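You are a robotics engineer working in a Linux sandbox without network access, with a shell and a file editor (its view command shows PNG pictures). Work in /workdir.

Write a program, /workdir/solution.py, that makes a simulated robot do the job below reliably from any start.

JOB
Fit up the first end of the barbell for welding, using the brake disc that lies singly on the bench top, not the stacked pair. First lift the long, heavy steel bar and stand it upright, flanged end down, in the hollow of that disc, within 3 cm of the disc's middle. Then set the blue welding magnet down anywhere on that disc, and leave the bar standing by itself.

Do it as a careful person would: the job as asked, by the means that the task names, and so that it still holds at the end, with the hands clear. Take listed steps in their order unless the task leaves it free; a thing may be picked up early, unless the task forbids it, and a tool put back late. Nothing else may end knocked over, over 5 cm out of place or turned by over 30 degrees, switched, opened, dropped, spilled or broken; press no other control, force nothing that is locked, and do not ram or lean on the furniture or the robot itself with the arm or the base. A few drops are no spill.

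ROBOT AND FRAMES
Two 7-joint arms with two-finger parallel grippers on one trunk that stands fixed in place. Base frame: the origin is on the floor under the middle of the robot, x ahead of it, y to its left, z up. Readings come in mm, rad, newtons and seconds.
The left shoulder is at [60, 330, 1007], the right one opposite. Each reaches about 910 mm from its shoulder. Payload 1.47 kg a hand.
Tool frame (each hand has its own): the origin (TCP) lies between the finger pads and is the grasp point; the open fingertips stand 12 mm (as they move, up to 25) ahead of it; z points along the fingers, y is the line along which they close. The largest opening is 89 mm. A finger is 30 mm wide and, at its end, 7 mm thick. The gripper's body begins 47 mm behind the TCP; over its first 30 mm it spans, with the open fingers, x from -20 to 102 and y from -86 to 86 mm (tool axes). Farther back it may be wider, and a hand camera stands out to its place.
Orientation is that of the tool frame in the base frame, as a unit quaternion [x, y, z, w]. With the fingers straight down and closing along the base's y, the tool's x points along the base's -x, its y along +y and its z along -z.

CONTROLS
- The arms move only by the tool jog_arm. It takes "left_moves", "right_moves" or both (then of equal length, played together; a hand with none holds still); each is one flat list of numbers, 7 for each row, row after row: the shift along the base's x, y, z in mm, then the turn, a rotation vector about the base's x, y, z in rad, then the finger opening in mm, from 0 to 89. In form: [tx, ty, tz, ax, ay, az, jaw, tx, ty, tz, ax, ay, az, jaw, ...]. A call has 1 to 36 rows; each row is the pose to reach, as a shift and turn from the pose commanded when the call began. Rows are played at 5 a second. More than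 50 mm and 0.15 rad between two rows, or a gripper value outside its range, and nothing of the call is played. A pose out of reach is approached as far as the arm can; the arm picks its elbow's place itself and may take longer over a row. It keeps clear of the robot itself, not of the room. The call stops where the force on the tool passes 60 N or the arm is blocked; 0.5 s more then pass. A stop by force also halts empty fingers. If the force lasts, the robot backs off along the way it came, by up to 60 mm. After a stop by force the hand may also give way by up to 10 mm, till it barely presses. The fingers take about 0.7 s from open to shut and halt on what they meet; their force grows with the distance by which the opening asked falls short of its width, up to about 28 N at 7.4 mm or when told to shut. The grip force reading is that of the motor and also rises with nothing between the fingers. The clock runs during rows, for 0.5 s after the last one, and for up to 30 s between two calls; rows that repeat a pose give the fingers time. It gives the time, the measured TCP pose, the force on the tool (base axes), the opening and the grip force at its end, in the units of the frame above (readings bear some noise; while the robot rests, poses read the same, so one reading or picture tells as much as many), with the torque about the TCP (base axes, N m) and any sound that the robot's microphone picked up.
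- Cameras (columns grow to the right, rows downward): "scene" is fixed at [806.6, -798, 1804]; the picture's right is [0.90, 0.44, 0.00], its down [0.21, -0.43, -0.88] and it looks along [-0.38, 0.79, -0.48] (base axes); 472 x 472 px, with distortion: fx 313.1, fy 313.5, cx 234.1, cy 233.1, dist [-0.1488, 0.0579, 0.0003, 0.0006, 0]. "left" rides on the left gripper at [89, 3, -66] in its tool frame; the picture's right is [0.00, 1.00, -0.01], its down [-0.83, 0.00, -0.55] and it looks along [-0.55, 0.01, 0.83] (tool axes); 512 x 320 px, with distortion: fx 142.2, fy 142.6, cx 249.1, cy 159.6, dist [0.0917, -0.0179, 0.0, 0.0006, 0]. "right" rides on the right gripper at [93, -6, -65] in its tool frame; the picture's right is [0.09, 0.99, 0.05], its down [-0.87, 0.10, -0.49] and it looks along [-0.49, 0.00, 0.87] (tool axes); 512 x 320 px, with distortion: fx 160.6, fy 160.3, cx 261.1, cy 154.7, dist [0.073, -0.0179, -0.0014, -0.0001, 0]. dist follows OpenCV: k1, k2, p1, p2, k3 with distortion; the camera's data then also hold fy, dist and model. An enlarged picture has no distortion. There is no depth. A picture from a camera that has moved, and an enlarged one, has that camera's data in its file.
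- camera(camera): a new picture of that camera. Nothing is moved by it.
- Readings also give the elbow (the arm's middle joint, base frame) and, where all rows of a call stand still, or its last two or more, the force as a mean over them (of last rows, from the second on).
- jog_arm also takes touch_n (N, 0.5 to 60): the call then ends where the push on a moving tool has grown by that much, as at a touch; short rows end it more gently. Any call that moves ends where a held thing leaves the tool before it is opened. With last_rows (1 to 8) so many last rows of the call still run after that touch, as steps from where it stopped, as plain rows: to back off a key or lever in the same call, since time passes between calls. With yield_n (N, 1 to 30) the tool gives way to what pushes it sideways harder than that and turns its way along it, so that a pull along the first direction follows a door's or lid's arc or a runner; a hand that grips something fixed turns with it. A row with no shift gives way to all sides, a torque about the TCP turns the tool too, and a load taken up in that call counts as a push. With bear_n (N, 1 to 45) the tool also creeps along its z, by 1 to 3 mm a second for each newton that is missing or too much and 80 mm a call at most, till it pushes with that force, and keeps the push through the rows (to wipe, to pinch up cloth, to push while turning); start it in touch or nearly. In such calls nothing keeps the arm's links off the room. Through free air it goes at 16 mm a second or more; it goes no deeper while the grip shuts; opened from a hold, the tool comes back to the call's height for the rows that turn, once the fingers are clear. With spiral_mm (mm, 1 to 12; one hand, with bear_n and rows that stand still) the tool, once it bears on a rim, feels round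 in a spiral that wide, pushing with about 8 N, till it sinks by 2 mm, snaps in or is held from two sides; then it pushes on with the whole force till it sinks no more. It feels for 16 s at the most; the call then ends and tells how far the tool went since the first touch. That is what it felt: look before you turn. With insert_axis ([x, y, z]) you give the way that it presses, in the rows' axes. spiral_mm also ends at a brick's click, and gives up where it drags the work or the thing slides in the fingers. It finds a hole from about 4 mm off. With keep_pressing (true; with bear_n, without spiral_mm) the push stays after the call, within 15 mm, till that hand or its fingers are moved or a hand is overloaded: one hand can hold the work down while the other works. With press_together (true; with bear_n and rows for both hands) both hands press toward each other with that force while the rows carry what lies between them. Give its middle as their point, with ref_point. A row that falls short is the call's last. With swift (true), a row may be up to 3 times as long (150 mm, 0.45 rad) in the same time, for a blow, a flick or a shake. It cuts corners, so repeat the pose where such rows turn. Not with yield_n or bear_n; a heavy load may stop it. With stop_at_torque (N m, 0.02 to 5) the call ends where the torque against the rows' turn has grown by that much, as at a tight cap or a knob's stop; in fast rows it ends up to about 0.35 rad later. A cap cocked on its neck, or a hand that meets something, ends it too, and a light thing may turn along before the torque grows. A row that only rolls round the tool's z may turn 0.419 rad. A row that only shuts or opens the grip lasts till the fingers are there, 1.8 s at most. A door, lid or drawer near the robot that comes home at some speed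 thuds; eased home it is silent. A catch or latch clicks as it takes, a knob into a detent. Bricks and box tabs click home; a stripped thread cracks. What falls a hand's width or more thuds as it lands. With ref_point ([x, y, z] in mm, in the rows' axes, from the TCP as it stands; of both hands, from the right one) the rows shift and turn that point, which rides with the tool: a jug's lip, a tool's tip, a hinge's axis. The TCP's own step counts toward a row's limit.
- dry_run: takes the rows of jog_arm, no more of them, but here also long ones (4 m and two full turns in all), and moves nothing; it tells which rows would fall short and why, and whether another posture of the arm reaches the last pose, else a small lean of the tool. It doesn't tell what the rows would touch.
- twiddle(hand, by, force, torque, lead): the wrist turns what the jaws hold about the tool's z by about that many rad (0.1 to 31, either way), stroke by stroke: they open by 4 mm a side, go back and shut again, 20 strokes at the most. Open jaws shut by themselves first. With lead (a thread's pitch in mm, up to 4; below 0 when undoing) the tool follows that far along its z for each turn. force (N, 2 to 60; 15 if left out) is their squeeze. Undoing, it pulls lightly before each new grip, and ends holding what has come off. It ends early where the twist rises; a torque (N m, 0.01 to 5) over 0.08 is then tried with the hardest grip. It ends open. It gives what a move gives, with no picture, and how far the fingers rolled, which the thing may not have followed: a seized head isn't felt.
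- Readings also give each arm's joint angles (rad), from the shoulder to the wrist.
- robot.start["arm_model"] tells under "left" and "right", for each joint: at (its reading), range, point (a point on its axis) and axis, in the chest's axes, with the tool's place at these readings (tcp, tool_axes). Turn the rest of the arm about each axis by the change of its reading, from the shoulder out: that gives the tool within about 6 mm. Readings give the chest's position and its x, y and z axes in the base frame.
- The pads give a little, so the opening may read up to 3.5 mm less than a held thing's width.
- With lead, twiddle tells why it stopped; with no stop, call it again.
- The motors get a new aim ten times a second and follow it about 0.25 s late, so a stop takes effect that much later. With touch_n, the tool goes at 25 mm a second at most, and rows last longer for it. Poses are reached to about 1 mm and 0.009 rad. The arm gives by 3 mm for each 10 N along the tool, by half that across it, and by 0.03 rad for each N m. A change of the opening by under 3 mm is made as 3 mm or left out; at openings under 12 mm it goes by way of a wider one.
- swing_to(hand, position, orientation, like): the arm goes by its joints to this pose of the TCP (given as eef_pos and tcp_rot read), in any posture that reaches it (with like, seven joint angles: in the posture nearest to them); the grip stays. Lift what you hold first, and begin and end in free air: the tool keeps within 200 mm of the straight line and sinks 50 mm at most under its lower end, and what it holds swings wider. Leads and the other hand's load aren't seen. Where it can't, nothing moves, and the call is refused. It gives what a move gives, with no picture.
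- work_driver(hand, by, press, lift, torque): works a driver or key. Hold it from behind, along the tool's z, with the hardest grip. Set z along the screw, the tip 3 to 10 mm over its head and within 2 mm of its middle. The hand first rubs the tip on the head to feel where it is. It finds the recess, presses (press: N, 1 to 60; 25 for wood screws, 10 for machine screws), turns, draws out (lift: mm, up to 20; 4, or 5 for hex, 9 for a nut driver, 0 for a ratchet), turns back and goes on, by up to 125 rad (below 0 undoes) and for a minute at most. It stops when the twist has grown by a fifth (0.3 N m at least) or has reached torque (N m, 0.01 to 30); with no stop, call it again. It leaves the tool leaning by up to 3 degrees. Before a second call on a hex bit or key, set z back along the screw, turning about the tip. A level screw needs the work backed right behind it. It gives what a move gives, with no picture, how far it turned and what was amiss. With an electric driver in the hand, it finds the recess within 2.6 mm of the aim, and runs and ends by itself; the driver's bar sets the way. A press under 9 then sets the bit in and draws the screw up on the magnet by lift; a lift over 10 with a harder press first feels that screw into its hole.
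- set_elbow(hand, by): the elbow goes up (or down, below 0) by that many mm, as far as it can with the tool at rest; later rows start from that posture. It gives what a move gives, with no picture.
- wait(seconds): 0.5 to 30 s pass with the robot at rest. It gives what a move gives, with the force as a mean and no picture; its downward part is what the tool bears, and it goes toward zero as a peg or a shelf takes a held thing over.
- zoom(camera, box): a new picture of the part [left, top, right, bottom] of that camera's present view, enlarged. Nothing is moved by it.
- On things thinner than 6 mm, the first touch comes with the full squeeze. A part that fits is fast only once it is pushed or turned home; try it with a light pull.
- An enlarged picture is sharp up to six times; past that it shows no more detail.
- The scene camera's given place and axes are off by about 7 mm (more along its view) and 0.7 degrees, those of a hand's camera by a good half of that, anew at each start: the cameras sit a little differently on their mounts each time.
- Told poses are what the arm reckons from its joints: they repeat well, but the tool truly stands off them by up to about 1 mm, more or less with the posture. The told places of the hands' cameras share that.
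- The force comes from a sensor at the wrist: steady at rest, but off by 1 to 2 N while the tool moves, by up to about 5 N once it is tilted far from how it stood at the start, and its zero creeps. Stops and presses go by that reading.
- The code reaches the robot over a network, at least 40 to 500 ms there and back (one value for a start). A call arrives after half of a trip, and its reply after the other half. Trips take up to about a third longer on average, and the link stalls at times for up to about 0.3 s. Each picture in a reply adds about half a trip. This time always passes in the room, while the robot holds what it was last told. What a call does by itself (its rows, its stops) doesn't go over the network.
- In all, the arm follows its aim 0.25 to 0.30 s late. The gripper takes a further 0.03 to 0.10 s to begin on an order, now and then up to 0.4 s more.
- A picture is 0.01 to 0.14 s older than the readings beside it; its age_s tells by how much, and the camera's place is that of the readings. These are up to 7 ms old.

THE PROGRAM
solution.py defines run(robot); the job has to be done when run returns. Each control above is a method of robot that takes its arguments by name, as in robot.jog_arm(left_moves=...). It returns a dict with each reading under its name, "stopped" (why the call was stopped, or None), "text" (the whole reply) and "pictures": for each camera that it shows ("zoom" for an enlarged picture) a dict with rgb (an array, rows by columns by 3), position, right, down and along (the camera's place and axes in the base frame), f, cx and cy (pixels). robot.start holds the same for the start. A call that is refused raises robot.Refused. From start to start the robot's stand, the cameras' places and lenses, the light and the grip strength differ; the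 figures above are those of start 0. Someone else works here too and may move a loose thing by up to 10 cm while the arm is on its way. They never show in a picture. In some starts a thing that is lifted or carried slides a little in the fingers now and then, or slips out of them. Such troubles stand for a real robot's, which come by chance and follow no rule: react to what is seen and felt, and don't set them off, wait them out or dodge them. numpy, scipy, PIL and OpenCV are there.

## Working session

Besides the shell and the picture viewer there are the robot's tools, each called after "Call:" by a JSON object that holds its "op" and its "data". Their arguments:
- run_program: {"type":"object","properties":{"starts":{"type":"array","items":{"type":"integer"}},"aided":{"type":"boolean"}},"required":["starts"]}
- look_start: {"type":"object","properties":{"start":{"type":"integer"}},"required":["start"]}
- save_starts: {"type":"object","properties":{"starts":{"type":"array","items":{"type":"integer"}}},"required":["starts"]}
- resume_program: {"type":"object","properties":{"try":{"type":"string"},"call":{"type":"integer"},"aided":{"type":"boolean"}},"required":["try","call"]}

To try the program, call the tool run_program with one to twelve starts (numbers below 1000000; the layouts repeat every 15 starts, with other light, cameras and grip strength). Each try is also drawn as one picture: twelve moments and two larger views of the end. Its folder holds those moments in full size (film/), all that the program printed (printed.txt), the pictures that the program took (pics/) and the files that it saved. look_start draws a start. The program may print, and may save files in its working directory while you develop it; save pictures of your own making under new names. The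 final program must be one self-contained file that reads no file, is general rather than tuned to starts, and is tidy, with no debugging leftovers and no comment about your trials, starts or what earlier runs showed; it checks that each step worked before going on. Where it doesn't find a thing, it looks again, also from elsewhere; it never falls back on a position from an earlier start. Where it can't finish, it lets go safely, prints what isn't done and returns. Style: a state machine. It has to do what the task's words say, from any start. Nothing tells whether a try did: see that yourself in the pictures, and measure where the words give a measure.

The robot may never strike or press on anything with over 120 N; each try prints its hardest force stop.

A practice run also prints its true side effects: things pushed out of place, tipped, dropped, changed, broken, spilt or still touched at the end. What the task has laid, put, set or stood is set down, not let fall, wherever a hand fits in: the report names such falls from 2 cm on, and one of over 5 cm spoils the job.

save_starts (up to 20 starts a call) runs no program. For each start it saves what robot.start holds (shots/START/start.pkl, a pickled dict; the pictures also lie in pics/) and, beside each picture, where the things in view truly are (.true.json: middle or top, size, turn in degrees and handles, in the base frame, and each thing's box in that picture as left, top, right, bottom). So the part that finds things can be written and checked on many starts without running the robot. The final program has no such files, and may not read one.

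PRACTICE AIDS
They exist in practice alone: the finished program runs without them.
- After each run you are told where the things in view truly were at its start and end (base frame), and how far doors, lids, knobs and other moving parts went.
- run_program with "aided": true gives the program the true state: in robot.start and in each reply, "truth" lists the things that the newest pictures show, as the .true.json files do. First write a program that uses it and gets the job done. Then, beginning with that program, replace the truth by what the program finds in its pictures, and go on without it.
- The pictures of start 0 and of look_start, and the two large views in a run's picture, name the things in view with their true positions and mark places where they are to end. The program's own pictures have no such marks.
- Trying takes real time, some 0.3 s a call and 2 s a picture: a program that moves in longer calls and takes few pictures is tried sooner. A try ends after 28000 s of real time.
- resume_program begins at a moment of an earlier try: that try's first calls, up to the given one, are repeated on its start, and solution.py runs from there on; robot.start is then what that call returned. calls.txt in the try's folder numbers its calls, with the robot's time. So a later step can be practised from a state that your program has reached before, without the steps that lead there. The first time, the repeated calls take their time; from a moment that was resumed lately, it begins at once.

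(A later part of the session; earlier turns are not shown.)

View /workdir/runs/048_start411/film.png

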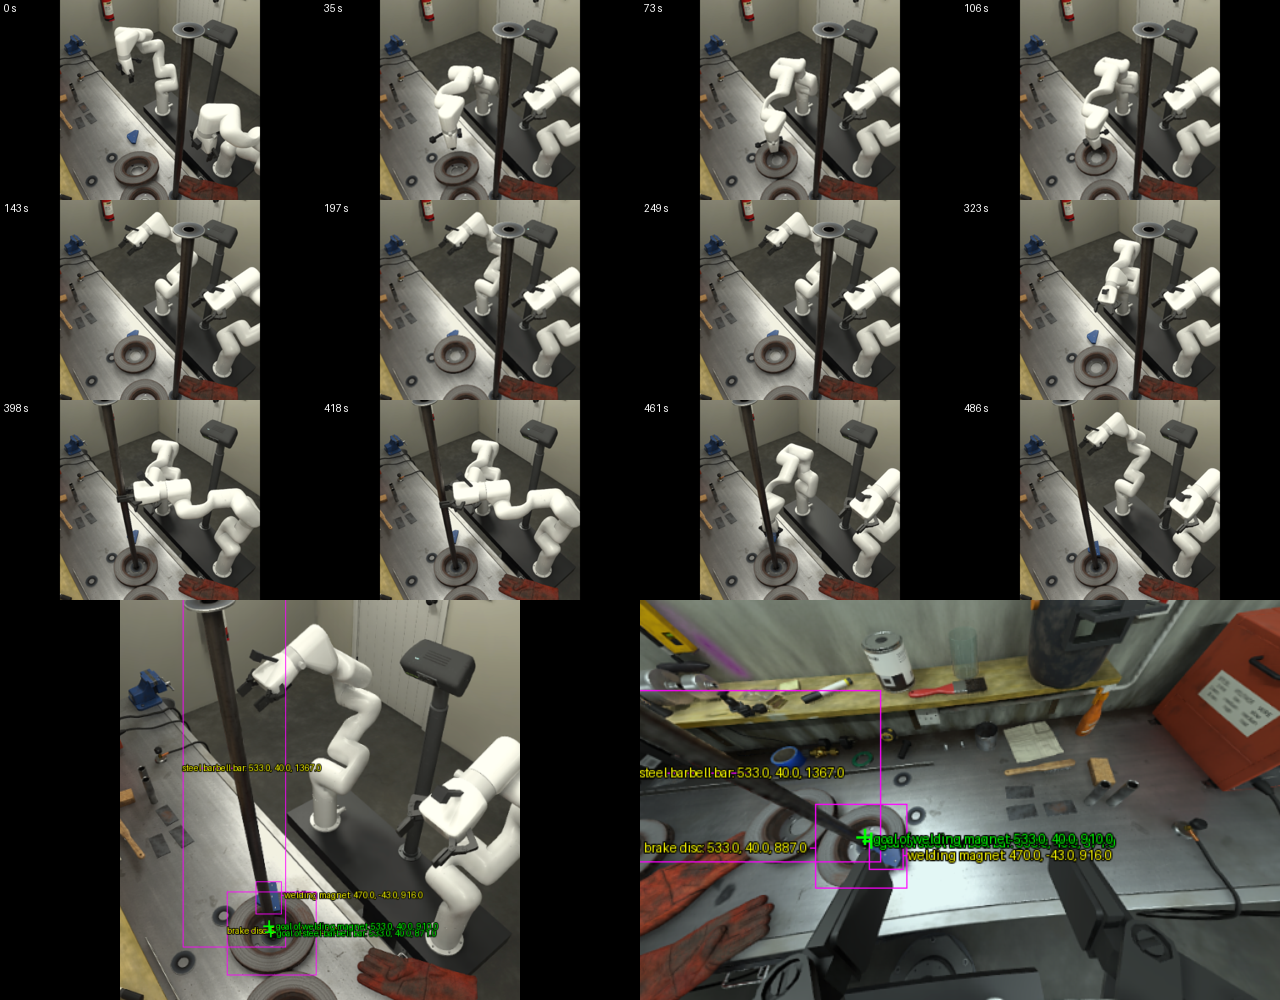

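Call:
{"op": "run_program", "data": {"starts": [430,431,432,433,434,435,436,437,438,439,440,441]}}

```text
start 430: the program ran to its end; ended at 212 s after 132 calls; force stops 0; side effects: none; picture: runs/052_start430/film.png
truly, at the start (base frame, mm): steel barbell bar middle [560.0, 187.0, 1239.0], turned -95.0 degrees; rusty disc hub top [586.0, -52.0, 793.0], turned -107.0 degrees; welding magnet middle [451.0, -244.0, 794.0], turned -95.0 degrees; brake disc middle [586.0, -52.0, 808.0], turned -95.0 degrees
truly, at the end (base frame, mm): steel barbell bar middle [587.0, -52.0, 1245.0], turned -116.0 degrees; rusty disc hub top [586.0, -52.0, 793.0], turned -107.0 degrees; welding magnet middle [504.0, -102.0, 835.0], turned -92.0 degrees; brake disc middle [586.0, -52.0, 808.0], turned -95.0 degrees
truly, parts that move: front hinge leaf turns from 0 (shut) to 180 (open) degrees: -0 at the start, -0 to -0 on the way, -0 at the end; thumb screw turns from 0 (shut) to 720 (open) degrees: 0 at the start, 0 to 0 on the way, 0 at the end; back hinge leaf turns from 0 (shut) to 180 (open) degrees: -0 at the start, -0 to -0 on the way, -0 at the end; top drawer slides from 0 (shut) to 355 (open) mm: 0 at the start, 0 to 0 on the way, 0 at the end; second drawer slides from 0 (shut) to 355 (open) mm: 0 at the start, 0 to 0 on the way, 0 at the end
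Done: the bar stands 2 mm from the disc's middle, the magnet lies on the disc.

start 431: the program ran to its end; ended at 217 s after 131 calls; force stops 0; side effects: none; picture: runs/052_start431/film.png
truly, at the start (base frame, mm): steel barbell bar middle [509.0, 364.0, 1323.0], turned -90.0 degrees; rusty disc hub top [564.0, 105.0, 849.0], turned -102.0 degrees; welding magnet middle [438.0, -118.0, 850.0], turned -90.0 degrees; brake disc middle [564.0, 105.0, 864.0], turned -90.0 degrees
truly, at the end (base frame, mm): steel barbell bar middle [565.0, 106.0, 1329.0], turned -117.0 degrees; rusty disc hub top [564.0, 105.0, 849.0], turned -102.0 degrees; welding magnet middle [502.0, 22.0, 893.0], turned -69.0 degrees; brake disc middle [564.0, 105.0, 864.0], turned -90.0 degrees
truly, parts that move: front hinge leaf turns from 0 (shut) to 180 (open) degrees: -0 at the start, -0 to -0 on the way, -0 at the end; thumb screw turns from 0 (shut) to 720 (open) degrees: 0 at the start, 0 to 0 on the way, 0 at the end; back hinge leaf turns from 0 (shut) to 180 (open) degrees: -0 at the start, -0 to -0 on the way, -0 at the end; top drawer slides from 0 (shut) to 390 (open) mm: 0 at the start, 0 to 0 on the way, 0 at the end
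Done: the bar stands 2 mm from the disc's middle, the magnet lies on the disc.

start 432: the program ran to its end; ended at 245 s after 171 calls; force stops 0; side effects: none; picture: runs/052_start432/film.png
truly, at the start (base frame, mm): steel barbell bar middle [585.0, 540.0, 1516.0], turned -84.0 degrees; rusty disc hub top [669.0, 276.0, 972.0], turned -96.0 degrees; welding magnet middle [560.0, 30.0, 972.0], turned -84.0 degrees; brake disc middle [669.0, 276.0, 989.0], turned -84.0 degrees
truly, at the end (base frame, mm): steel barbell bar middle [671.0, 276.0, 1524.0], turned -108.0 degrees; rusty disc hub top [669.0, 276.0, 972.0], turned -96.0 degrees; welding magnet middle [617.0, 190.0, 1022.0], turned -87.0 degrees; brake disc middle [669.0, 276.0, 989.0], turned -84.0 degrees
truly, parts that move: thumb screw turns from 0 (shut) to 720 (open) degrees: 0 at the start, 0 to 0 on the way, 0 at the end; front hinge leaf turns from 0 (shut) to 180 (open) degrees: -0 at the start, -0 to -0 on the way, -0 at the end; back hinge leaf turns from 0 (shut) to 180 (open) degrees: -0 at the start, -0 to -0 on the way, -0 at the end; top drawer slides from 0 (shut) to 408 (open) mm: 0 at the start, 0 to 0 on the way, 0 at the end
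The right hand cannot reach: the left one bears the bar alone, over its rated payload.
Done: the bar stands 4 mm from the disc's middle, the magnet lies on the disc.

start 433: the program ran to its end; ended at 256 s after 131 calls; force stops 0; side effects: none; picture: runs/052_start433/film.png
truly, at the start (base frame, mm): steel barbell bar middle [473.0, 220.0, 1213.0], turned -92.0 degrees; rusty disc hub top [513.0, -14.0, 778.0], turned -104.0 degrees; welding magnet middle [390.0, -210.0, 779.0], turned -92.0 degrees; brake disc middle [513.0, -14.0, 792.0], turned -92.0 degrees
truly, at the end (base frame, mm): steel barbell bar middle [513.0, -14.0, 1219.0], turned -116.0 degrees; rusty disc hub top [513.0, -14.0, 778.0], turned -104.0 degrees; welding magnet middle [453.0, -89.0, 819.0], turned -72.0 degrees; brake disc middle [513.0, -14.0, 792.0], turned -92.0 degrees
truly, parts that move: thumb screw turns from 0 (shut) to 720 (open) degrees: 0 at the start, 0 to 0 on the way, 0 at the end; front hinge leaf turns from 0 (shut) to 180 (open) degrees: -0 at the start, -0 to -0 on the way, -0 at the end; back hinge leaf turns from 0 (shut) to 180 (open) degrees: -0 at the start, -0 to -0 on the way, -0 at the end; top drawer slides from 0 (shut) to 350 (open) mm: 0 at the start, 0 to 0 on the way, 0 at the end; second drawer slides from 0 (shut) to 350 (open) mm: 0 at the start, 0 to 0 on the way, 0 at the end
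Done: the bar stands 3 mm from the disc's middle, the magnet lies on the disc.

start 434: the program ran to its end; ended at 228 s after 158 calls; force stops 0; side effects: none; picture: runs/052_start434/film.png
truly, at the start (base frame, mm): steel barbell bar middle [250.0, 739.0, 1566.0], turned -39.0 degrees; rusty disc hub top [495.0, 615.0, 1006.0], turned -51.0 degrees; welding magnet middle [593.0, 366.0, 1006.0], turned -39.0 degrees; brake disc middle [495.0, 615.0, 1024.0], turned -39.0 degrees
truly, at the end (base frame, mm): steel barbell bar middle [495.0, 616.0, 1573.0], turned -67.0 degrees; rusty disc hub top [495.0, 615.0, 1006.0], turned -51.0 degrees; welding magnet middle [519.0, 520.0, 1057.0], turned -41.0 degrees; brake disc middle [495.0, 615.0, 1024.0], turned -39.0 degrees
truly, parts that move: front hinge leaf turns from 0 (shut) to 180 (open) degrees: -0 at the start, -0 to -0 on the way, -0 at the end; back hinge leaf turns from 0 (shut) to 180 (open) degrees: -0 at the start, -0 to -0 on the way, -0 at the end; top drawer slides from 0 (shut) to 405 (open) mm: 0 at the start, 0 to 0 on the way, 0 at the end
The right hand cannot reach: the left one bears the bar alone, over its rated payload.
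Done: the bar stands 1 mm from the disc's middle, the magnet lies on the disc.

start 435: the program ran to its end; ended at 213 s after 127 calls; force stops 0; side effects: none; picture: runs/052_start435/film.png
truly, at the start (base frame, mm): steel barbell bar middle [550.0, 232.0, 1329.0], turned -84.0 degrees; rusty disc hub top [625.0, 3.0, 854.0], turned -96.0 degrees; welding magnet middle [531.0, -211.0, 855.0], turned -84.0 degrees; brake disc middle [625.0, 3.0, 870.0], turned -84.0 degrees; welding gauntlet middle [456.0, 399.0, 861.0]
truly, at the end (base frame, mm): steel barbell bar middle [623.0, 2.0, 1335.0], turned -105.0 degrees; rusty disc hub top [625.0, 3.0, 854.0], turned -96.0 degrees; welding magnet middle [579.0, -72.0, 898.0], turned -86.0 degrees; brake disc middle [625.0, 3.0, 870.0], turned -84.0 degrees
truly, parts that move: front hinge leaf turns from 0 (shut) to 180 (open) degrees: -0 at the start, -0 to -0 on the way, -0 at the end; back hinge leaf turns from 0 (shut) to 180 (open) degrees: -0 at the start, -0 to -0 on the way, -0 at the end; thumb screw turns from 0 (shut) to 720 (open) degrees: 0 at the start, 0 to 0 on the way, 0 at the end; top drawer slides from 0 (shut) to 355 (open) mm: 45.6 at the start, 45.6 to 45.6 on the way, 45.6 at the end
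Done: the bar stands 2 mm from the disc's middle, the magnet lies on the disc.

start 436: the program ran to its end; ended at 188 s after 138 calls; force stops 0; side effects: none; picture: runs/052_start436/film.png
truly, at the start (base frame, mm): steel barbell bar middle [475.0, 323.0, 1395.0], turned -94.0 degrees; rusty disc hub top [513.0, 53.0, 899.0], turned -106.0 degrees; welding magnet middle [366.0, -167.0, 900.0], turned -94.0 degrees; brake disc middle [513.0, 53.0, 916.0], turned -94.0 degrees; welding gauntlet middle [446.0, 559.0, 908.0]; steel practice plate middle [526.0, -488.0, 895.0], turned -109.0 degrees; spare wire spool middle [661.0, 319.0, 945.0], turned -125.0 degrees
truly, at the end (base frame, mm): steel barbell bar middle [514.0, 53.0, 1402.0], turned -122.0 degrees; rusty disc hub top [513.0, 53.0, 899.0], turned -106.0 degrees; welding magnet middle [443.0, -26.0, 946.0], turned -74.0 degrees; brake disc middle [513.0, 53.0, 916.0], turned -94.0 degrees
truly, parts that move: front hinge leaf turns from 0 (shut) to 180 (open) degrees: -0 at the start, -0 to -0 on the way, -0 at the end; thumb screw turns from 0 (shut) to 720 (open) degrees: 0 at the start, 0 to 0 on the way, 0 at the end; back hinge leaf turns from 0 (shut) to 180 (open) degrees: -0 at the start, -0 to -0 on the way, -0 at the end; top drawer slides from 0 (shut) to 401 (open) mm: 0 at the start, 0 to 0 on the way, 0 at the end
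Done: the bar stands 2 mm from the disc's middle, the magnet lies on the disc.

start 437: the program ran to its end; ended at 218 s after 126 calls; force stops 0; side effects: none; picture: runs/052_start437/film.png
truly, at the start (base frame, mm): steel barbell bar middle [514.0, 194.0, 1398.0], turned -96.0 degrees; rusty disc hub top [538.0, -45.0, 900.0], turned -108.0 degrees; welding magnet middle [402.0, -234.0, 900.0], turned -96.0 degrees; brake disc middle [538.0, -45.0, 916.0], turned -96.0 degrees; welding gauntlet middle [496.0, 403.0, 907.0]; paste tub lid middle [634.0, -351.0, 984.0], turned 35.0 degrees; lid middle [715.0, 264.0, 1101.0], turned 132.0 degrees; cutting paste tub middle [634.0, -351.0, 941.0], turned 35.0 degrees; welding gauntlet middle [556.0, 531.0, 906.0]; steel practice plate middle [524.0, -559.0, 896.0], turned -93.0 degrees
truly, at the end (base frame, mm): steel barbell bar middle [539.0, -46.0, 1404.0], turned -117.0 degrees; rusty disc hub top [538.0, -45.0, 900.0], turned -108.0 degrees; welding magnet middle [474.0, -115.0, 945.0], turned -76.0 degrees; brake disc middle [538.0, -45.0, 916.0], turned -96.0 degrees
truly, parts that move: front hinge leaf turns from 0 (shut) to 180 (open) degrees: -0 at the start, -0 to -0 on the way, -0 at the end; thumb screw turns from 0 (shut) to 720 (open) degrees: 0 at the start, 0 to 0 on the way, 0 at the end; back hinge leaf turns from 0 (shut) to 180 (open) degrees: -0 at the start, -0 to -0 on the way, -0 at the end; top drawer slides from 0 (shut) to 354 (open) mm: 0 at the start, 0 to 0 on the way, 0 at the end; second drawer slides from 0 (shut) to 354 (open) mm: 0 at the start, 0 to 0 on the way, 0 at the end
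Done: the bar stands 1 mm from the disc's middle, the magnet lies on the disc.

start 438: the program ran to its end; ended at 186 s after 125 calls; force stops 0; side effects: none; picture: runs/052_start438/film.png
truly, at the start (base frame, mm): steel barbell bar middle [552.0, 300.0, 1387.0], turned -92.0 degrees; rusty disc hub top [593.0, 62.0, 890.0], turned -104.0 degrees; welding magnet middle [469.0, -136.0, 890.0], turned -92.0 degrees; brake disc middle [593.0, 62.0, 906.0], turned -92.0 degrees; welding gauntlet middle [520.0, 508.0, 897.0]
truly, at the end (base frame, mm): steel barbell bar middle [594.0, 61.0, 1394.0], turned -104.0 degrees; rusty disc hub top [593.0, 62.0, 890.0], turned -104.0 degrees; welding magnet middle [535.0, -9.0, 935.0], turned -72.0 degrees; brake disc middle [593.0, 62.0, 906.0], turned -92.0 degrees
truly, parts that move: front hinge leaf turns from 0 (shut) to 180 (open) degrees: -0 at the start, -0 to -0 on the way, -0 at the end; thumb screw turns from 0 (shut) to 720 (open) degrees: 0 at the start, 0 to 0 on the way, 0 at the end; back hinge leaf turns from 0 (shut) to 180 (open) degrees: -0 at the start, -0 to -0 on the way, -0 at the end; top drawer slides from 0 (shut) to 355 (open) mm: 0 at the start, 0 to 0 on the way, 0 at the end
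Done: the bar stands 2 mm from the disc's middle, the magnet lies on the disc.

start 439: the program ran to its end; ended at 190 s after 116 calls; force stops 0; side effects: none; picture: runs/052_start439/film.png
truly, at the start (base frame, mm): steel barbell bar middle [529.0, 316.0, 1332.0], turned -87.0 degrees; rusty disc hub top [587.0, 85.0, 852.0], turned -99.0 degrees; welding magnet middle [481.0, -120.0, 853.0], turned -87.0 degrees; brake disc middle [587.0, 85.0, 868.0], turned -87.0 degrees; welding gauntlet middle [481.0, 519.0, 859.0]; lid middle [739.0, 354.0, 1050.0], turned 17.0 degrees
truly, at the end (base frame, mm): steel barbell bar middle [588.0, 85.0, 1338.0], turned -101.0 degrees; rusty disc hub top [587.0, 85.0, 852.0], turned -99.0 degrees; welding magnet middle [534.0, 9.0, 896.0], turned -67.0 degrees; brake disc middle [587.0, 85.0, 868.0], turned -87.0 degrees
truly, parts that move: front hinge leaf turns from 0 (shut) to 180 (open) degrees: -0 at the start, -0 to -0 on the way, -0 at the end; back hinge leaf turns from 0 (shut) to 180 (open) degrees: -0 at the start, -0 to -0 on the way, -0 at the end; thumb screw turns from 0 (shut) to 720 (open) degrees: 0 at the start, 0 to 0 on the way, 0 at the end; top drawer slides from 0 (shut) to 351 (open) mm: 0 at the start, 0 to 0 on the way, 0 at the end; second drawer slides from 0 (shut) to 351 (open) mm: 0 at the start, 0 to 0 on the way, 0 at the end
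Done: the bar stands 1 mm from the disc's middle, the magnet lies on the disc.

start 440: the program ran to its end; ended at 191 s after 131 calls; force stops 0; side effects: none; picture: runs/052_start440/film.png
truly, at the start (base frame, mm): steel barbell bar middle [580.0, 164.0, 1520.0], turned -90.0 degrees; rusty disc hub top [636.0, -103.0, 975.0], turned -102.0 degrees; welding magnet middle [505.0, -334.0, 976.0], turned -90.0 degrees; brake disc middle [636.0, -103.0, 993.0], turned -90.0 degrees; welding gauntlet middle [534.0, 398.0, 983.0]; welding gauntlet middle [586.0, 550.0, 983.0]; lid middle [725.0, -421.0, 1100.0], turned 64.0 degrees; spanner middle [455.0, 309.0, 823.0], turned 6.0 degrees; spanner middle [455.0, 368.0, 823.0], turned 3.0 degrees; cross screwdriver middle [466.0, 225.0, 835.0], turned -2.0 degrees; top drawer middle [469.0, 182.0, 843.0], slid to 62.6 (shut 0.0, open 403.0); flat screwdriver middle [466.0, 161.0, 837.0], turned 3.0 degrees
truly, at the end (base frame, mm): steel barbell bar middle [635.0, -102.0, 1528.0], turned -113.0 degrees; rusty disc hub top [636.0, -103.0, 975.0], turned -102.0 degrees; welding magnet middle [577.0, -182.0, 1025.0], turned -93.0 degrees; brake disc middle [636.0, -103.0, 993.0], turned -90.0 degrees
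truly, parts that move: top drawer slides from 0 (shut) to 403 (open) mm: 62.6 at the start, 62.6 to 62.6 on the way, 62.6 at the end; front hinge leaf turns from 0 (shut) to 180 (open) degrees: -0 at the start, -0 to -0 on the way, -0 at the end; thumb screw turns from 0 (shut) to 720 (open) degrees: 0 at the start, 0 to 0 on the way, 0 at the end; back hinge leaf turns from 0 (shut) to 180 (open) degrees: -0 at the start, -0 to -0 on the way, -0 at the end
Done: the bar stands 1 mm from the disc's middle, the magnet lies on the disc.

start 441: the program ran to its end; ended at 444 s after 268 calls; force stops 0; side effects: disc was pushed out of place; picture: runs/052_start441/film.png
truly, at the start (base frame, mm): steel barbell bar middle [454.0, 316.0, 1360.0], turned -104.0 degrees; rusty disc hub top [544.0, 72.0, 894.0], turned -101.0 degrees; welding magnet middle [418.0, -155.0, 872.0], turned -89.0 degrees; brake disc middle [542.0, 68.0, 909.0], turned -88.0 degrees; welding gauntlet middle [302.0, 410.0, 878.0]; welding gauntlet middle [485.0, 556.0, 878.0]; brake disc middle [616.0, 254.0, 887.0], turned 142.0 degrees
truly, at the end (base frame, mm): steel barbell bar middle [537.0, 38.0, 1367.0], turned -127.0 degrees; rusty disc hub top [536.0, 38.0, 871.0], turned -103.0 degrees; welding magnet middle [472.0, -41.0, 916.0], turned -71.0 degrees; brake disc middle [536.0, 38.0, 887.0], turned -91.0 degrees
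truly, parts that move: front hinge leaf turns from 0 (shut) to 180 (open) degrees: -0 at the start, -0 to -0 on the way, -0 at the end; top drawer slides from 0 (shut) to 391 (open) mm: 0 at the start, 0 to 0 on the way, 0 at the end; second drawer slides from 0 (shut) to 391 (open) mm: 0 at the start, 0 to 0 on the way, 0 at the end; back hinge leaf turns from 0 (shut) to 180 (open) degrees: -0 at the start, -0 to -0 on the way, -0 at the end
The disc lay propped on another one: both have been shifted, so that it lies level.
Done: the bar stands 3 mm from the disc's middle, the magnet lies on the disc.
```

Call:
{"op": "run_program", "data": {"starts": [442,443,444,445,446,447,448,449,450,451,452,453]}}

```text
start 442: the program ran to its end; ended at 184 s after 116 calls; force stops 0; side effects: none; picture: runs/053_start442/film.png
truly, at the start (base frame, mm): steel barbell bar middle [487.0, 297.0, 1215.0], turned -89.0 degrees; rusty disc hub top [540.0, 62.0, 780.0], turned -101.0 degrees; welding magnet middle [427.0, -143.0, 781.0], turned -89.0 degrees; brake disc middle [540.0, 62.0, 794.0], turned -89.0 degrees
truly, at the end (base frame, mm): steel barbell bar middle [541.0, 62.0, 1221.0], turned -106.0 degrees; rusty disc hub top [540.0, 62.0, 780.0], turned -101.0 degrees; welding magnet middle [483.0, -16.0, 821.0], turned -69.0 degrees; brake disc middle [540.0, 62.0, 794.0], turned -89.0 degrees
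truly, parts that move: front hinge leaf turns from 0 (shut) to 180 (open) degrees: -0 at the start, -0 to -0 on the way, -0 at the end; thumb screw turns from 0 (shut) to 720 (open) degrees: 0 at the start, 0 to 0 on the way, 0 at the end; back hinge leaf turns from 0 (shut) to 180 (open) degrees: -0 at the start, -0 to -0 on the way, -0 at the end; top drawer slides from 0 (shut) to 356 (open) mm: 36.5 at the start, 36.5 to 36.5 on the way, 36.5 at the end
Done: the bar stands 1 mm from the disc's middle, the magnet lies on the disc.

start 443: the program ran to its end; ended at 202 s after 128 calls; force stops 0; side effects: none; picture: runs/053_start443/film.png
truly, at the start (base frame, mm): steel barbell bar middle [502.0, 287.0, 1231.0], turned -88.0 degrees; rusty disc hub top [563.0, 47.0, 792.0], turned -100.0 degrees; welding magnet middle [452.0, -167.0, 793.0], turned -88.0 degrees; brake disc middle [563.0, 47.0, 806.0], turned -88.0 degrees
truly, at the end (base frame, mm): steel barbell bar middle [564.0, 48.0, 1237.0], turned -107.0 degrees; rusty disc hub top [563.0, 47.0, 792.0], turned -100.0 degrees; welding magnet middle [506.0, -35.0, 833.0], turned -68.0 degrees; brake disc middle [563.0, 47.0, 806.0], turned -88.0 degrees
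truly, parts that move: front hinge leaf turns from 0 (shut) to 180 (open) degrees: -0 at the start, -0 to -0 on the way, -0 at the end; thumb screw turns from 0 (shut) to 720 (open) degrees: 0 at the start, 0 to 0 on the way, 0 at the end; back hinge leaf turns from 0 (shut) to 180 (open) degrees: -0 at the start, -0 to -0 on the way, -0 at the end; top drawer slides from 0 (shut) to 365 (open) mm: 0 at the start, 0 to 0 on the way, 0 at the end; second drawer slides from 0 (shut) to 365 (open) mm: 44.8 at the start, 44.8 to 44.8 on the way, 44.8 at the end
Done: the bar stands 2 mm from the disc's middle, the magnet lies on the disc.

start 444: the program ran to its end; ended at 172 s after 121 calls; force stops 0; side effects: none; picture: runs/053_start444/film.png
truly, at the start (base frame, mm): steel barbell bar middle [480.0, 276.0, 1435.0], turned -96.0 degrees; rusty disc hub top [503.0, 28.0, 921.0], turned -108.0 degrees; welding magnet middle [360.0, -167.0, 921.0], turned -96.0 degrees; brake disc middle [503.0, 28.0, 937.0], turned -96.0 degrees; oil can middle [607.0, -314.0, 1011.0], turned 175.0 degrees; welding gauntlet middle [463.0, 493.0, 928.0]; steel practice plate middle [482.0, -460.0, 917.0], turned -84.0 degrees; large steel washer middle [562.0, -149.0, 916.0], turned -137.0 degrees; steel practice plate middle [560.0, -522.0, 917.0], turned -101.0 degrees; top drawer middle [438.0, 298.0, 796.0], slid to 0.0 (shut 0.0, open 367.0)
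truly, at the end (base frame, mm): steel barbell bar middle [504.0, 26.0, 1441.0], turned -118.0 degrees; rusty disc hub top [503.0, 28.0, 921.0], turned -108.0 degrees; welding magnet middle [442.0, -36.0, 968.0], turned -99.0 degrees; brake disc middle [503.0, 28.0, 937.0], turned -96.0 degrees
truly, parts that move: top drawer slides from 0 (shut) to 367 (open) mm: 0 at the start, 0 to 0 on the way, 0 at the end; front hinge leaf turns from 0 (shut) to 180 (open) degrees: -0 at the start, -0 to -0 on the way, -0 at the end; thumb screw turns from 0 (shut) to 720 (open) degrees: 0 at the start, 0 to 0 on the way, 0 at the end; back hinge leaf turns from 0 (shut) to 180 (open) degrees: -0 at the start, -0 to -0 on the way, -0 at the end
Done: the bar stands 2 mm from the disc's middle, the magnet lies on the disc.

start 445: the program ran to its end; ended at 203 s after 134 calls; force stops 0; side effects: none; picture: runs/053_start445/film.png
truly, at the start (base frame, mm): steel barbell bar middle [560.0, 187.0, 1239.0], turned -95.0 degrees; rusty disc hub top [586.0, -52.0, 793.0], turned -107.0 degrees; welding magnet middle [451.0, -244.0, 794.0], turned -95.0 degrees; brake disc middle [586.0, -52.0, 808.0], turned -95.0 degrees
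truly, at the end (base frame, mm): steel barbell bar middle [587.0, -51.0, 1245.0], turned -115.0 degrees; rusty disc hub top [586.0, -52.0, 793.0], turned -107.0 degrees; welding magnet middle [505.0, -100.0, 835.0], turned -93.0 degrees; brake disc middle [586.0, -52.0, 808.0], turned -95.0 degrees
truly, parts that move: front hinge leaf turns from 0 (shut) to 180 (open) degrees: -0 at the start, -0 to -0 on the way, -0 at the end; thumb screw turns from 0 (shut) to 720 (open) degrees: 0 at the start, 0 to 0 on the way, 0 at the end; back hinge leaf turns from 0 (shut) to 180 (open) degrees: -0 at the start, -0 to -0 on the way, -0 at the end; top drawer slides from 0 (shut) to 355 (open) mm: 0 at the start, 0 to 0 on the way, 0 at the end; second drawer slides from 0 (shut) to 355 (open) mm: 0 at the start, 0 to 0 on the way, 0 at the end
Done: the bar stands 2 mm from the disc's middle, the magnet lies on the disc.

start 446: the program ran to its end; ended at 202 s after 134 calls; force stops 0; side effects: none; picture: runs/053_start446/film.png
truly, at the start (base frame, mm): steel barbell bar middle [509.0, 364.0, 1323.0], turned -90.0 degrees; rusty disc hub top [564.0, 105.0, 849.0], turned -102.0 degrees; welding magnet middle [438.0, -118.0, 850.0], turned -90.0 degrees; brake disc middle [564.0, 105.0, 864.0], turned -90.0 degrees; lid middle [797.0, 226.0, 994.0], turned 39.0 degrees
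truly, at the end (base frame, mm): steel barbell bar middle [565.0, 106.0, 1329.0], turned -115.0 degrees; rusty disc hub top [564.0, 105.0, 849.0], turned -102.0 degrees; welding magnet middle [502.0, 21.0, 893.0], turned -70.0 degrees; brake disc middle [564.0, 105.0, 864.0], turned -90.0 degrees
truly, parts that move: top drawer slides from 0 (shut) to 390 (open) mm: 0 at the start, 0 to 0 on the way, 0 at the end; front hinge leaf turns from 0 (shut) to 180 (open) degrees: -0 at the start, -0 to -0 on the way, -0 at the end; thumb screw turns from 0 (shut) to 720 (open) degrees: 0 at the start, 0 to 0 on the way, 0 at the end; back hinge leaf turns from 0 (shut) to 180 (open) degrees: -0 at the start, -0 to -0 on the way, -0 at the end
Done: the bar stands 1 mm from the disc's middle, the magnet lies on the disc.

start 447: the program ran to its end; ended at 245 s after 172 calls; force stops 0; side effects: none; picture: runs/053_start447/film.png
truly, at the start (base frame, mm): steel barbell bar middle [585.0, 540.0, 1516.0], turned -84.0 degrees; rusty disc hub top [669.0, 276.0, 972.0], turned -96.0 degrees; welding magnet middle [560.0, 30.0, 972.0], turned -84.0 degrees; brake disc middle [669.0, 276.0, 989.0], turned -84.0 degrees
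truly, at the end (base frame, mm): steel barbell bar middle [668.0, 279.0, 1524.0], turned -101.0 degrees; rusty disc hub top [669.0, 276.0, 972.0], turned -96.0 degrees; welding magnet middle [617.0, 191.0, 1022.0], turned -87.0 degrees; brake disc middle [669.0, 276.0, 989.0], turned -84.0 degrees
truly, parts that move: front hinge leaf turns from 0 (shut) to 180 (open) degrees: -0 at the start, -0 to -0 on the way, -0 at the end; back hinge leaf turns from 0 (shut) to 180 (open) degrees: -0 at the start, -0 to -0 on the way, -0 at the end; top drawer slides from 0 (shut) to 408 (open) mm: 0 at the start, 0 to 0 on the way, 0 at the end
The right hand cannot reach: the left one bears the bar alone, over its rated payload.
Done: the bar stands 3 mm from the disc's middle, the magnet lies on the disc.

start 448: the program ran to its end; ended at 169 s after 112 calls; force stops 0; side effects: none; picture: runs/053_start448/film.png
truly, at the start (base frame, mm): steel barbell bar middle [473.0, 220.0, 1213.0], turned -92.0 degrees; rusty disc hub top [513.0, -14.0, 778.0], turned -104.0 degrees; welding magnet middle [390.0, -210.0, 779.0], turned -92.0 degrees; brake disc middle [513.0, -14.0, 792.0], turned -92.0 degrees
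truly, at the end (base frame, mm): steel barbell bar middle [514.0, -16.0, 1219.0], turned -115.0 degrees; rusty disc hub top [513.0, -14.0, 778.0], turned -104.0 degrees; welding magnet middle [452.0, -87.0, 819.0], turned -73.0 degrees; brake disc middle [513.0, -14.0, 792.0], turned -92.0 degrees
truly, parts that move: thumb screw turns from 0 (shut) to 720 (open) degrees: 0 at the start, 0 to 0 on the way, 0 at the end; front hinge leaf turns from 0 (shut) to 180 (open) degrees: -0 at the start, -0 to -0 on the way, -0 at the end; back hinge leaf turns from 0 (shut) to 180 (open) degrees: -0 at the start, -0 to -0 on the way, -0 at the end; top drawer slides from 0 (shut) to 350 (open) mm: 0 at the start, 0 to 0 on the way, 0 at the end; second drawer slides from 0 (shut) to 350 (open) mm: 0 at the start, 0 to 0 on the way, 0 at the end
Done: the bar stands 3 mm from the disc's middle, the magnet lies on the disc.

start 449: the program ran to its end; ended at 221 s after 150 calls; force stops 0; side effects: none; picture: runs/053_start449/film.png
truly, at the start (base frame, mm): steel barbell bar middle [250.0, 739.0, 1566.0], turned -39.0 degrees; rusty disc hub top [495.0, 615.0, 1006.0], turned -51.0 degrees; welding magnet middle [593.0, 366.0, 1006.0], turned -39.0 degrees; brake disc middle [495.0, 615.0, 1024.0], turned -39.0 degrees
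truly, at the end (base frame, mm): steel barbell bar middle [497.0, 613.0, 1573.0], turned -70.0 degrees; rusty disc hub top [495.0, 615.0, 1006.0], turned -51.0 degrees; welding magnet middle [518.0, 516.0, 1057.0], turned -42.0 degrees; brake disc middle [495.0, 615.0, 1024.0], turned -39.0 degrees
truly, parts that move: thumb screw turns from 0 (shut) to 720 (open) degrees: 0 at the start, 0 to 0 on the way, 0 at the end; front hinge leaf turns from 0 (shut) to 180 (open) degrees: -0 at the start, -0 to -0 on the way, -0 at the end; back hinge leaf turns from 0 (shut) to 180 (open) degrees: -0 at the start, -0 to -0 on the way, -0 at the end; top drawer slides from 0 (shut) to 405 (open) mm: 0 at the start, 0 to 0 on the way, 0 at the end
The right hand cannot reach: the left one bears the bar alone, over its rated payload.
Done: the bar stands 2 mm from the disc's middle, the magnet lies on the disc.

start 450: the program ran to its end; ended at 207 s after 131 calls; force stops 0; side effects: none; picture: runs/053_start450/film.png
truly, at the start (base frame, mm): steel barbell bar middle [550.0, 232.0, 1329.0], turned -84.0 degrees; rusty disc hub top [625.0, 3.0, 854.0], turned -96.0 degrees; welding magnet middle [531.0, -211.0, 855.0], turned -84.0 degrees; brake disc middle [625.0, 3.0, 870.0], turned -84.0 degrees; welding gauntlet middle [456.0, 399.0, 861.0]
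truly, at the end (base frame, mm): steel barbell bar middle [623.0, 2.0, 1335.0], turned -111.0 degrees; rusty disc hub top [625.0, 3.0, 854.0], turned -96.0 degrees; welding magnet middle [580.0, -70.0, 898.0], turned -87.0 degrees; brake disc middle [625.0, 3.0, 870.0], turned -84.0 degrees
truly, parts that move: front hinge leaf turns from 0 (shut) to 180 (open) degrees: -0 at the start, -0 to -0 on the way, -0 at the end; thumb screw turns from 0 (shut) to 720 (open) degrees: 0 at the start, 0 to 0 on the way, 0 at the end; back hinge leaf turns from 0 (shut) to 180 (open) degrees: -0 at the start, -0 to -0 on the way, -0 at the end; top drawer slides from 0 (shut) to 355 (open) mm: 45.6 at the start, 45.6 to 45.6 on the way, 45.6 at the end
Done: the bar stands 3 mm from the disc's middle, the magnet lies on the disc.

start 451: the program ran to its end; ended at 187 s after 138 calls; force stops 0; side effects: none; picture: runs/053_start451/film.png
truly, at the start (base frame, mm): steel barbell bar middle [475.0, 323.0, 1395.0], turned -94.0 degrees; rusty disc hub top [513.0, 53.0, 899.0], turned -106.0 degrees; welding magnet middle [366.0, -167.0, 900.0], turned -94.0 degrees; brake disc middle [513.0, 53.0, 916.0], turned -94.0 degrees; welding gauntlet middle [446.0, 559.0, 908.0]; steel practice plate middle [526.0, -488.0, 895.0], turned -109.0 degrees; spare wire spool middle [661.0, 319.0, 945.0], turned -125.0 degrees
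truly, at the end (base frame, mm): steel barbell bar middle [514.0, 53.0, 1402.0], turned -121.0 degrees; rusty disc hub top [513.0, 53.0, 899.0], turned -106.0 degrees; welding magnet middle [442.0, -28.0, 946.0], turned -74.0 degrees; brake disc middle [513.0, 53.0, 916.0], turned -94.0 degrees
truly, parts that move: front hinge leaf turns from 0 (shut) to 180 (open) degrees: -0 at the start, -0 to -0 on the way, -0 at the end; thumb screw turns from 0 (shut) to 720 (open) degrees: 0 at the start, 0 to 0 on the way, 0 at the end; back hinge leaf turns from 0 (shut) to 180 (open) degrees: -0 at the start, -0 to -0 on the way, -0 at the end; top drawer slides from 0 (shut) to 401 (open) mm: 0 at the start, 0 to 0 on the way, 0 at the end
Done: the bar stands 3 mm from the disc's middle, the magnet lies on the disc.

start 452: the program ran to its end; ended at 178 s after 127 calls; force stops 0; side effects: none; picture: runs/053_start452/film.png
truly, at the start (base frame, mm): steel barbell bar middle [514.0, 194.0, 1398.0], turned -96.0 degrees; rusty disc hub top [538.0, -45.0, 900.0], turned -108.0 degrees; welding magnet middle [402.0, -234.0, 900.0], turned -96.0 degrees; brake disc middle [538.0, -45.0, 916.0], turned -96.0 degrees; welding gauntlet middle [434.0, 316.0, 907.0]; welding gauntlet middle [500.0, 430.0, 907.0]; paste tub lid middle [618.0, -347.0, 984.0], turned 35.0 degrees; cutting paste tub middle [618.0, -347.0, 941.0], turned 35.0 degrees; steel practice plate middle [524.0, -559.0, 896.0], turned -93.0 degrees
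truly, at the end (base frame, mm): steel barbell bar middle [539.0, -46.0, 1404.0], turned -116.0 degrees; rusty disc hub top [538.0, -45.0, 900.0], turned -108.0 degrees; welding magnet middle [475.0, -114.0, 945.0], turned -77.0 degrees; brake disc middle [538.0, -45.0, 916.0], turned -96.0 degrees
truly, parts that move: front hinge leaf turns from 0 (shut) to 180 (open) degrees: -0 at the start, -0 to -0 on the way, -0 at the end; thumb screw turns from 0 (shut) to 720 (open) degrees: 0 at the start, 0 to 0 on the way, 0 at the end; back hinge leaf turns from 0 (shut) to 180 (open) degrees: -0 at the start, -0 to -0 on the way, -0 at the end; top drawer slides from 0 (shut) to 354 (open) mm: 0 at the start, 0 to 0 on the way, 0 at the end; second drawer slides from 0 (shut) to 354 (open) mm: 0 at the start, 0 to 0 on the way, 0 at the end
Done: the bar stands 1 mm from the disc's middle, the magnet lies on the disc.

start 453: the program ran to its end; ended at 171 s after 117 calls; force stops 0; side effects: none; picture: runs/053_start453/film.png
truly, at the start (base frame, mm): steel barbell bar middle [552.0, 300.0, 1387.0], turned -92.0 degrees; rusty disc hub top [593.0, 62.0, 890.0], turned -104.0 degrees; welding magnet middle [469.0, -136.0, 890.0], turned -92.0 degrees; brake disc middle [593.0, 62.0, 906.0], turned -92.0 degrees; welding gauntlet middle [520.0, 508.0, 897.0]
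truly, at the end (base frame, mm): steel barbell bar middle [593.0, 62.0, 1394.0], turned -110.0 degrees; rusty disc hub top [593.0, 62.0, 890.0], turned -104.0 degrees; welding magnet middle [534.0, -9.0, 935.0], turned -73.0 degrees; brake disc middle [593.0, 62.0, 906.0], turned -92.0 degrees
truly, parts that move: front hinge leaf turns from 0 (shut) to 180 (open) degrees: -0 at the start, -0 to -0 on the way, -0 at the end; back hinge leaf turns from 0 (shut) to 180 (open) degrees: -0 at the start, -0 to -0 on the way, -0 at the end; thumb screw turns from 0 (shut) to 720 (open) degrees: 0 at the start, 0 to 0 on the way, 0 at the end; top drawer slides from 0 (shut) to 355 (open) mm: 0 at the start, 0 to 0 on the way, 0 at the end
Done: the bar stands 2 mm from the disc's middle, the magnet lies on the disc.
```

Call:
{"op": "run_program", "data": {"starts": [454,455,456,457,458,459]}}

```text
start 454: the program ran to its end; ended at 210 s after 135 calls; force stops 0; side effects: none; picture: runs/054_start454/film.png
truly, at the start (base frame, mm): steel barbell bar middle [529.0, 316.0, 1332.0], turned -87.0 degrees; rusty disc hub top [587.0, 85.0, 852.0], turned -99.0 degrees; welding magnet middle [481.0, -120.0, 853.0], turned -87.0 degrees; brake disc middle [587.0, 85.0, 868.0], turned -87.0 degrees; welding gauntlet middle [481.0, 519.0, 859.0]; lid middle [739.0, 354.0, 1050.0], turned 17.0 degrees
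truly, at the end (base frame, mm): steel barbell bar middle [587.0, 87.0, 1338.0], turned -102.0 degrees; rusty disc hub top [587.0, 85.0, 852.0], turned -99.0 degrees; welding magnet middle [563.0, 5.0, 896.0], turned -74.0 degrees; brake disc middle [587.0, 85.0, 868.0], turned -87.0 degrees
truly, parts that move: front hinge leaf turns from 0 (shut) to 180 (open) degrees: -0 at the start, -0 to -0 on the way, -0 at the end; back hinge leaf turns from 0 (shut) to 180 (open) degrees: -0 at the start, -0 to -0 on the way, -0 at the end; thumb screw turns from 0 (shut) to 720 (open) degrees: 0 at the start, 0 to 0 on the way, 0 at the end; top drawer slides from 0 (shut) to 351 (open) mm: 0 at the start, 0 to 0 on the way, 0 at the end
Done: the bar stands 2 mm from the disc's middle, the magnet lies on the disc.

start 455: the program ran to its end; ended at 203 s after 140 calls; force stops 0; side effects: none; picture: runs/054_start455/film.png
truly, at the start (base frame, mm): steel barbell bar middle [580.0, 164.0, 1520.0], turned -90.0 degrees; rusty disc hub top [636.0, -103.0, 975.0], turned -102.0 degrees; welding magnet middle [505.0, -334.0, 976.0], turned -90.0 degrees; brake disc middle [636.0, -103.0, 993.0], turned -90.0 degrees; welding gauntlet middle [534.0, 398.0, 983.0]; welding gauntlet middle [586.0, 550.0, 983.0]; lid middle [725.0, -421.0, 1100.0], turned 64.0 degrees; spanner middle [455.0, 309.0, 823.0], turned 6.0 degrees; spanner middle [455.0, 368.0, 823.0], turned 3.0 degrees; cross screwdriver middle [466.0, 225.0, 835.0], turned -2.0 degrees; top drawer middle [469.0, 182.0, 843.0], slid to 62.6 (shut 0.0, open 403.0); flat screwdriver middle [466.0, 161.0, 837.0], turned 3.0 degrees
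truly, at the end (base frame, mm): steel barbell bar middle [636.0, -103.0, 1528.0], turned -114.0 degrees; rusty disc hub top [636.0, -103.0, 975.0], turned -102.0 degrees; welding magnet middle [576.0, -178.0, 1025.0], turned -92.0 degrees; brake disc middle [636.0, -103.0, 993.0], turned -90.0 degrees
truly, parts that move: top drawer slides from 0 (shut) to 403 (open) mm: 62.6 at the start, 62.6 to 62.6 on the way, 62.6 at the end; front hinge leaf turns from 0 (shut) to 180 (open) degrees: -0 at the start, -0 to -0 on the way, -0 at the end; thumb screw turns from 0 (shut) to 720 (open) degrees: 0 at the start, 0 to 0 on the way, 0 at the end; back hinge leaf turns from 0 (shut) to 180 (open) degrees: -0 at the start, -0 to -0 on the way, -0 at the end
Done: the bar stands 3 mm from the disc's middle, the magnet lies on the disc.

start 456: the program ran to its end; ended at 396 s after 185 calls; force stops 0; side effects: disc was pushed out of place; picture: runs/054_start456/film.png
truly, at the start (base frame, mm): steel barbell bar middle [454.0, 316.0, 1360.0], turned -104.0 degrees; rusty disc hub top [542.0, 68.0, 893.0], turned -100.0 degrees; welding magnet middle [418.0, -155.0, 872.0], turned -89.0 degrees; brake disc middle [541.0, 63.0, 908.0], turned -88.0 degrees; welding gauntlet middle [302.0, 410.0, 878.0]; welding gauntlet middle [485.0, 556.0, 878.0]; brake disc middle [616.0, 254.0, 887.0], turned 142.0 degrees
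truly, at the end (base frame, mm): steel barbell bar middle [454.0, 316.0, 1360.0], turned -104.0 degrees; rusty disc hub top [531.0, 35.0, 871.0], turned -101.0 degrees; welding magnet middle [418.0, -155.0, 872.0], turned -89.0 degrees; brake disc middle [531.0, 35.0, 887.0], turned -89.0 degrees; large steel washer middle [621.0, -110.0, 866.0], turned -86.0 degrees; welding gauntlet middle [302.0, 410.0, 878.0]; brake disc middle [635.0, 297.0, 887.0], turned 142.0 degrees
truly, parts that move: front hinge leaf turns from 0 (shut) to 180 (open) degrees: -0 at the start, -0 to -0 on the way, -0 at the end; top drawer slides from 0 (shut) to 391 (open) mm: 0 at the start, 0 to 0 on the way, 0 at the end; second drawer slides from 0 (shut) to 391 (open) mm: 0 at the start, 0 to 0 on the way, 0 at the end; back hinge leaf turns from 0 (shut) to 180 (open) degrees: -0 at the start, -0 to -0 on the way, -0 at the end
The disc lay propped on another one: both have been shifted, so that it lies level.
Stopped, as the right arm finds no free way. Not done: stand the bar in the disc; set the magnet on the disc.

start 457: the program ran to its end; ended at 198 s after 130 calls; force stops 0; side effects: none; picture: runs/054_start457/film.png
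truly, at the start (base frame, mm): steel barbell bar middle [487.0, 297.0, 1215.0], turned -89.0 degrees; rusty disc hub top [540.0, 62.0, 780.0], turned -101.0 degrees; welding magnet middle [427.0, -143.0, 781.0], turned -89.0 degrees; brake disc middle [540.0, 62.0, 794.0], turned -89.0 degrees
truly, at the end (base frame, mm): steel barbell bar middle [540.0, 63.0, 1221.0], turned -106.0 degrees; rusty disc hub top [540.0, 62.0, 780.0], turned -101.0 degrees; welding magnet middle [483.0, -17.0, 821.0], turned -69.0 degrees; brake disc middle [540.0, 62.0, 794.0], turned -89.0 degrees
truly, parts that move: front hinge leaf turns from 0 (shut) to 180 (open) degrees: -0 at the start, -0 to -0 on the way, -0 at the end; thumb screw turns from 0 (shut) to 720 (open) degrees: 0 at the start, 0 to 0 on the way, 0 at the end; back hinge leaf turns from 0 (shut) to 180 (open) degrees: -0 at the start, -0 to -0 on the way, -0 at the end; top drawer slides from 0 (shut) to 356 (open) mm: 36.5 at the start, 36.5 to 36.5 on the way, 36.5 at the end
Done: the bar stands 2 mm from the disc's middle, the magnet lies on the disc.

start 458: the program ran to its end; ended at 245 s after 132 calls; force stops 0; side effects: none; picture: runs/054_start458/film.png
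truly, at the start (base frame, mm): steel barbell bar middle [502.0, 287.0, 1231.0], turned -88.0 degrees; rusty disc hub top [563.0, 47.0, 792.0], turned -100.0 degrees; welding magnet middle [452.0, -167.0, 793.0], turned -88.0 degrees; brake disc middle [563.0, 47.0, 806.0], turned -88.0 degrees
truly, at the end (base frame, mm): steel barbell bar middle [564.0, 48.0, 1237.0], turned -106.0 degrees; rusty disc hub top [563.0, 47.0, 792.0], turned -100.0 degrees; welding magnet middle [507.0, -34.0, 833.0], turned -68.0 degrees; brake disc middle [563.0, 47.0, 806.0], turned -88.0 degrees
truly, parts that move: front hinge leaf turns from 0 (shut) to 180 (open) degrees: -0 at the start, -0 to -0 on the way, -0 at the end; thumb screw turns from 0 (shut) to 720 (open) degrees: 0 at the start, 0 to 0 on the way, 0 at the end; back hinge leaf turns from 0 (shut) to 180 (open) degrees: -0 at the start, -0 to -0 on the way, -0 at the end; top drawer slides from 0 (shut) to 365 (open) mm: 0 at the start, 0 to 0 on the way, 0 at the end; second drawer slides from 0 (shut) to 365 (open) mm: 44.8 at the start, 44.8 to 44.8 on the way, 44.8 at the end
Done: the bar stands 3 mm from the disc's middle, the magnet lies on the disc.

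start 459: the program ran to its end; ended at 174 s after 116 calls; force stops 0; side effects: none; picture: runs/054_start459/film.png
truly, at the start (base frame, mm): steel barbell bar middle [480.0, 276.0, 1435.0], turned -96.0 degrees; rusty disc hub top [503.0, 28.0, 921.0], turned -108.0 degrees; welding magnet middle [360.0, -167.0, 921.0], turned -96.0 degrees; brake disc middle [503.0, 28.0, 937.0], turned -96.0 degrees; oil can middle [607.0, -314.0, 1011.0], turned 175.0 degrees; welding gauntlet middle [463.0, 493.0, 928.0]; steel practice plate middle [482.0, -460.0, 917.0], turned -84.0 degrees; large steel washer middle [562.0, -149.0, 916.0], turned -137.0 degrees; steel practice plate middle [560.0, -522.0, 917.0], turned -101.0 degrees; top drawer middle [438.0, 298.0, 796.0], slid to 0.0 (shut 0.0, open 367.0)
truly, at the end (base frame, mm): steel barbell bar middle [504.0, 28.0, 1441.0], turned -118.0 degrees; rusty disc hub top [503.0, 28.0, 921.0], turned -108.0 degrees; welding magnet middle [442.0, -37.0, 968.0], turned -99.0 degrees; brake disc middle [503.0, 28.0, 937.0], turned -96.0 degrees
truly, parts that move: top drawer slides from 0 (shut) to 367 (open) mm: 0 at the start, 0 to 0 on the way, 0 at the end; front hinge leaf turns from 0 (shut) to 180 (open) degrees: -0 at the start, -0 to -0 on the way, -0 at the end; thumb screw turns from 0 (shut) to 720 (open) degrees: 0 at the start, 0 to 0 on the way, 0 at the end; back hinge leaf turns from 0 (shut) to 180 (open) degrees: -0 at the start, -0 to -0 on the way, -0 at the end
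Done: the bar stands 2 mm from the disc's middle, the magnet lies on the disc.
```

```bash
cd /workdir && tail -32 runs/054_start456/calls.txt | cut -c1-330; ls runs/054_start456/pics | tail -20
```

```text
154 340.1 s jog_arm
155 341.7 s jog_arm
156 343.2 s jog_arm
157 344.6 s wait
158 348.1 s jog_arm
159 349.8 s jog_arm
160 351.5 s jog_arm
161 353.2 s jog_arm
162 354.9 s jog_arm
163 356.7 s jog_arm
164 358.5 s jog_arm
165 360.2 s jog_arm
166 361.9 s jog_arm
167 363.6 s jog_arm
168 365.3 s jog_arm
169 367.1 s jog_arm
170 368.8 s jog_arm
171 370.3 s jog_arm
172 373.4 s jog_arm
173 375.1 s jog_arm
174 376.8 s jog_arm
175 379.5 s jog_arm
176 381.9 s jog_arm
177 384.5 s jog_arm
178 386.0 s swing_to
179 386.4 s camera
180 386.9 s camera
181 387.5 s camera
182 392.0 s jog_arm
183 394.5 s jog_arm
184 394.9 s camera
185 395.5 s camera
173_right.json
173_right.png
174_scene.json
174_scene.png
175_left.json
175_left.png
176_right.json
176_right.png
177_scene.json
177_scene.png
212_left.json
212_left.png
214_right.json
214_right.png
215_scene.json
215_scene.png
218_right.json
218_right.png
219_scene.json
219_scene.png
```

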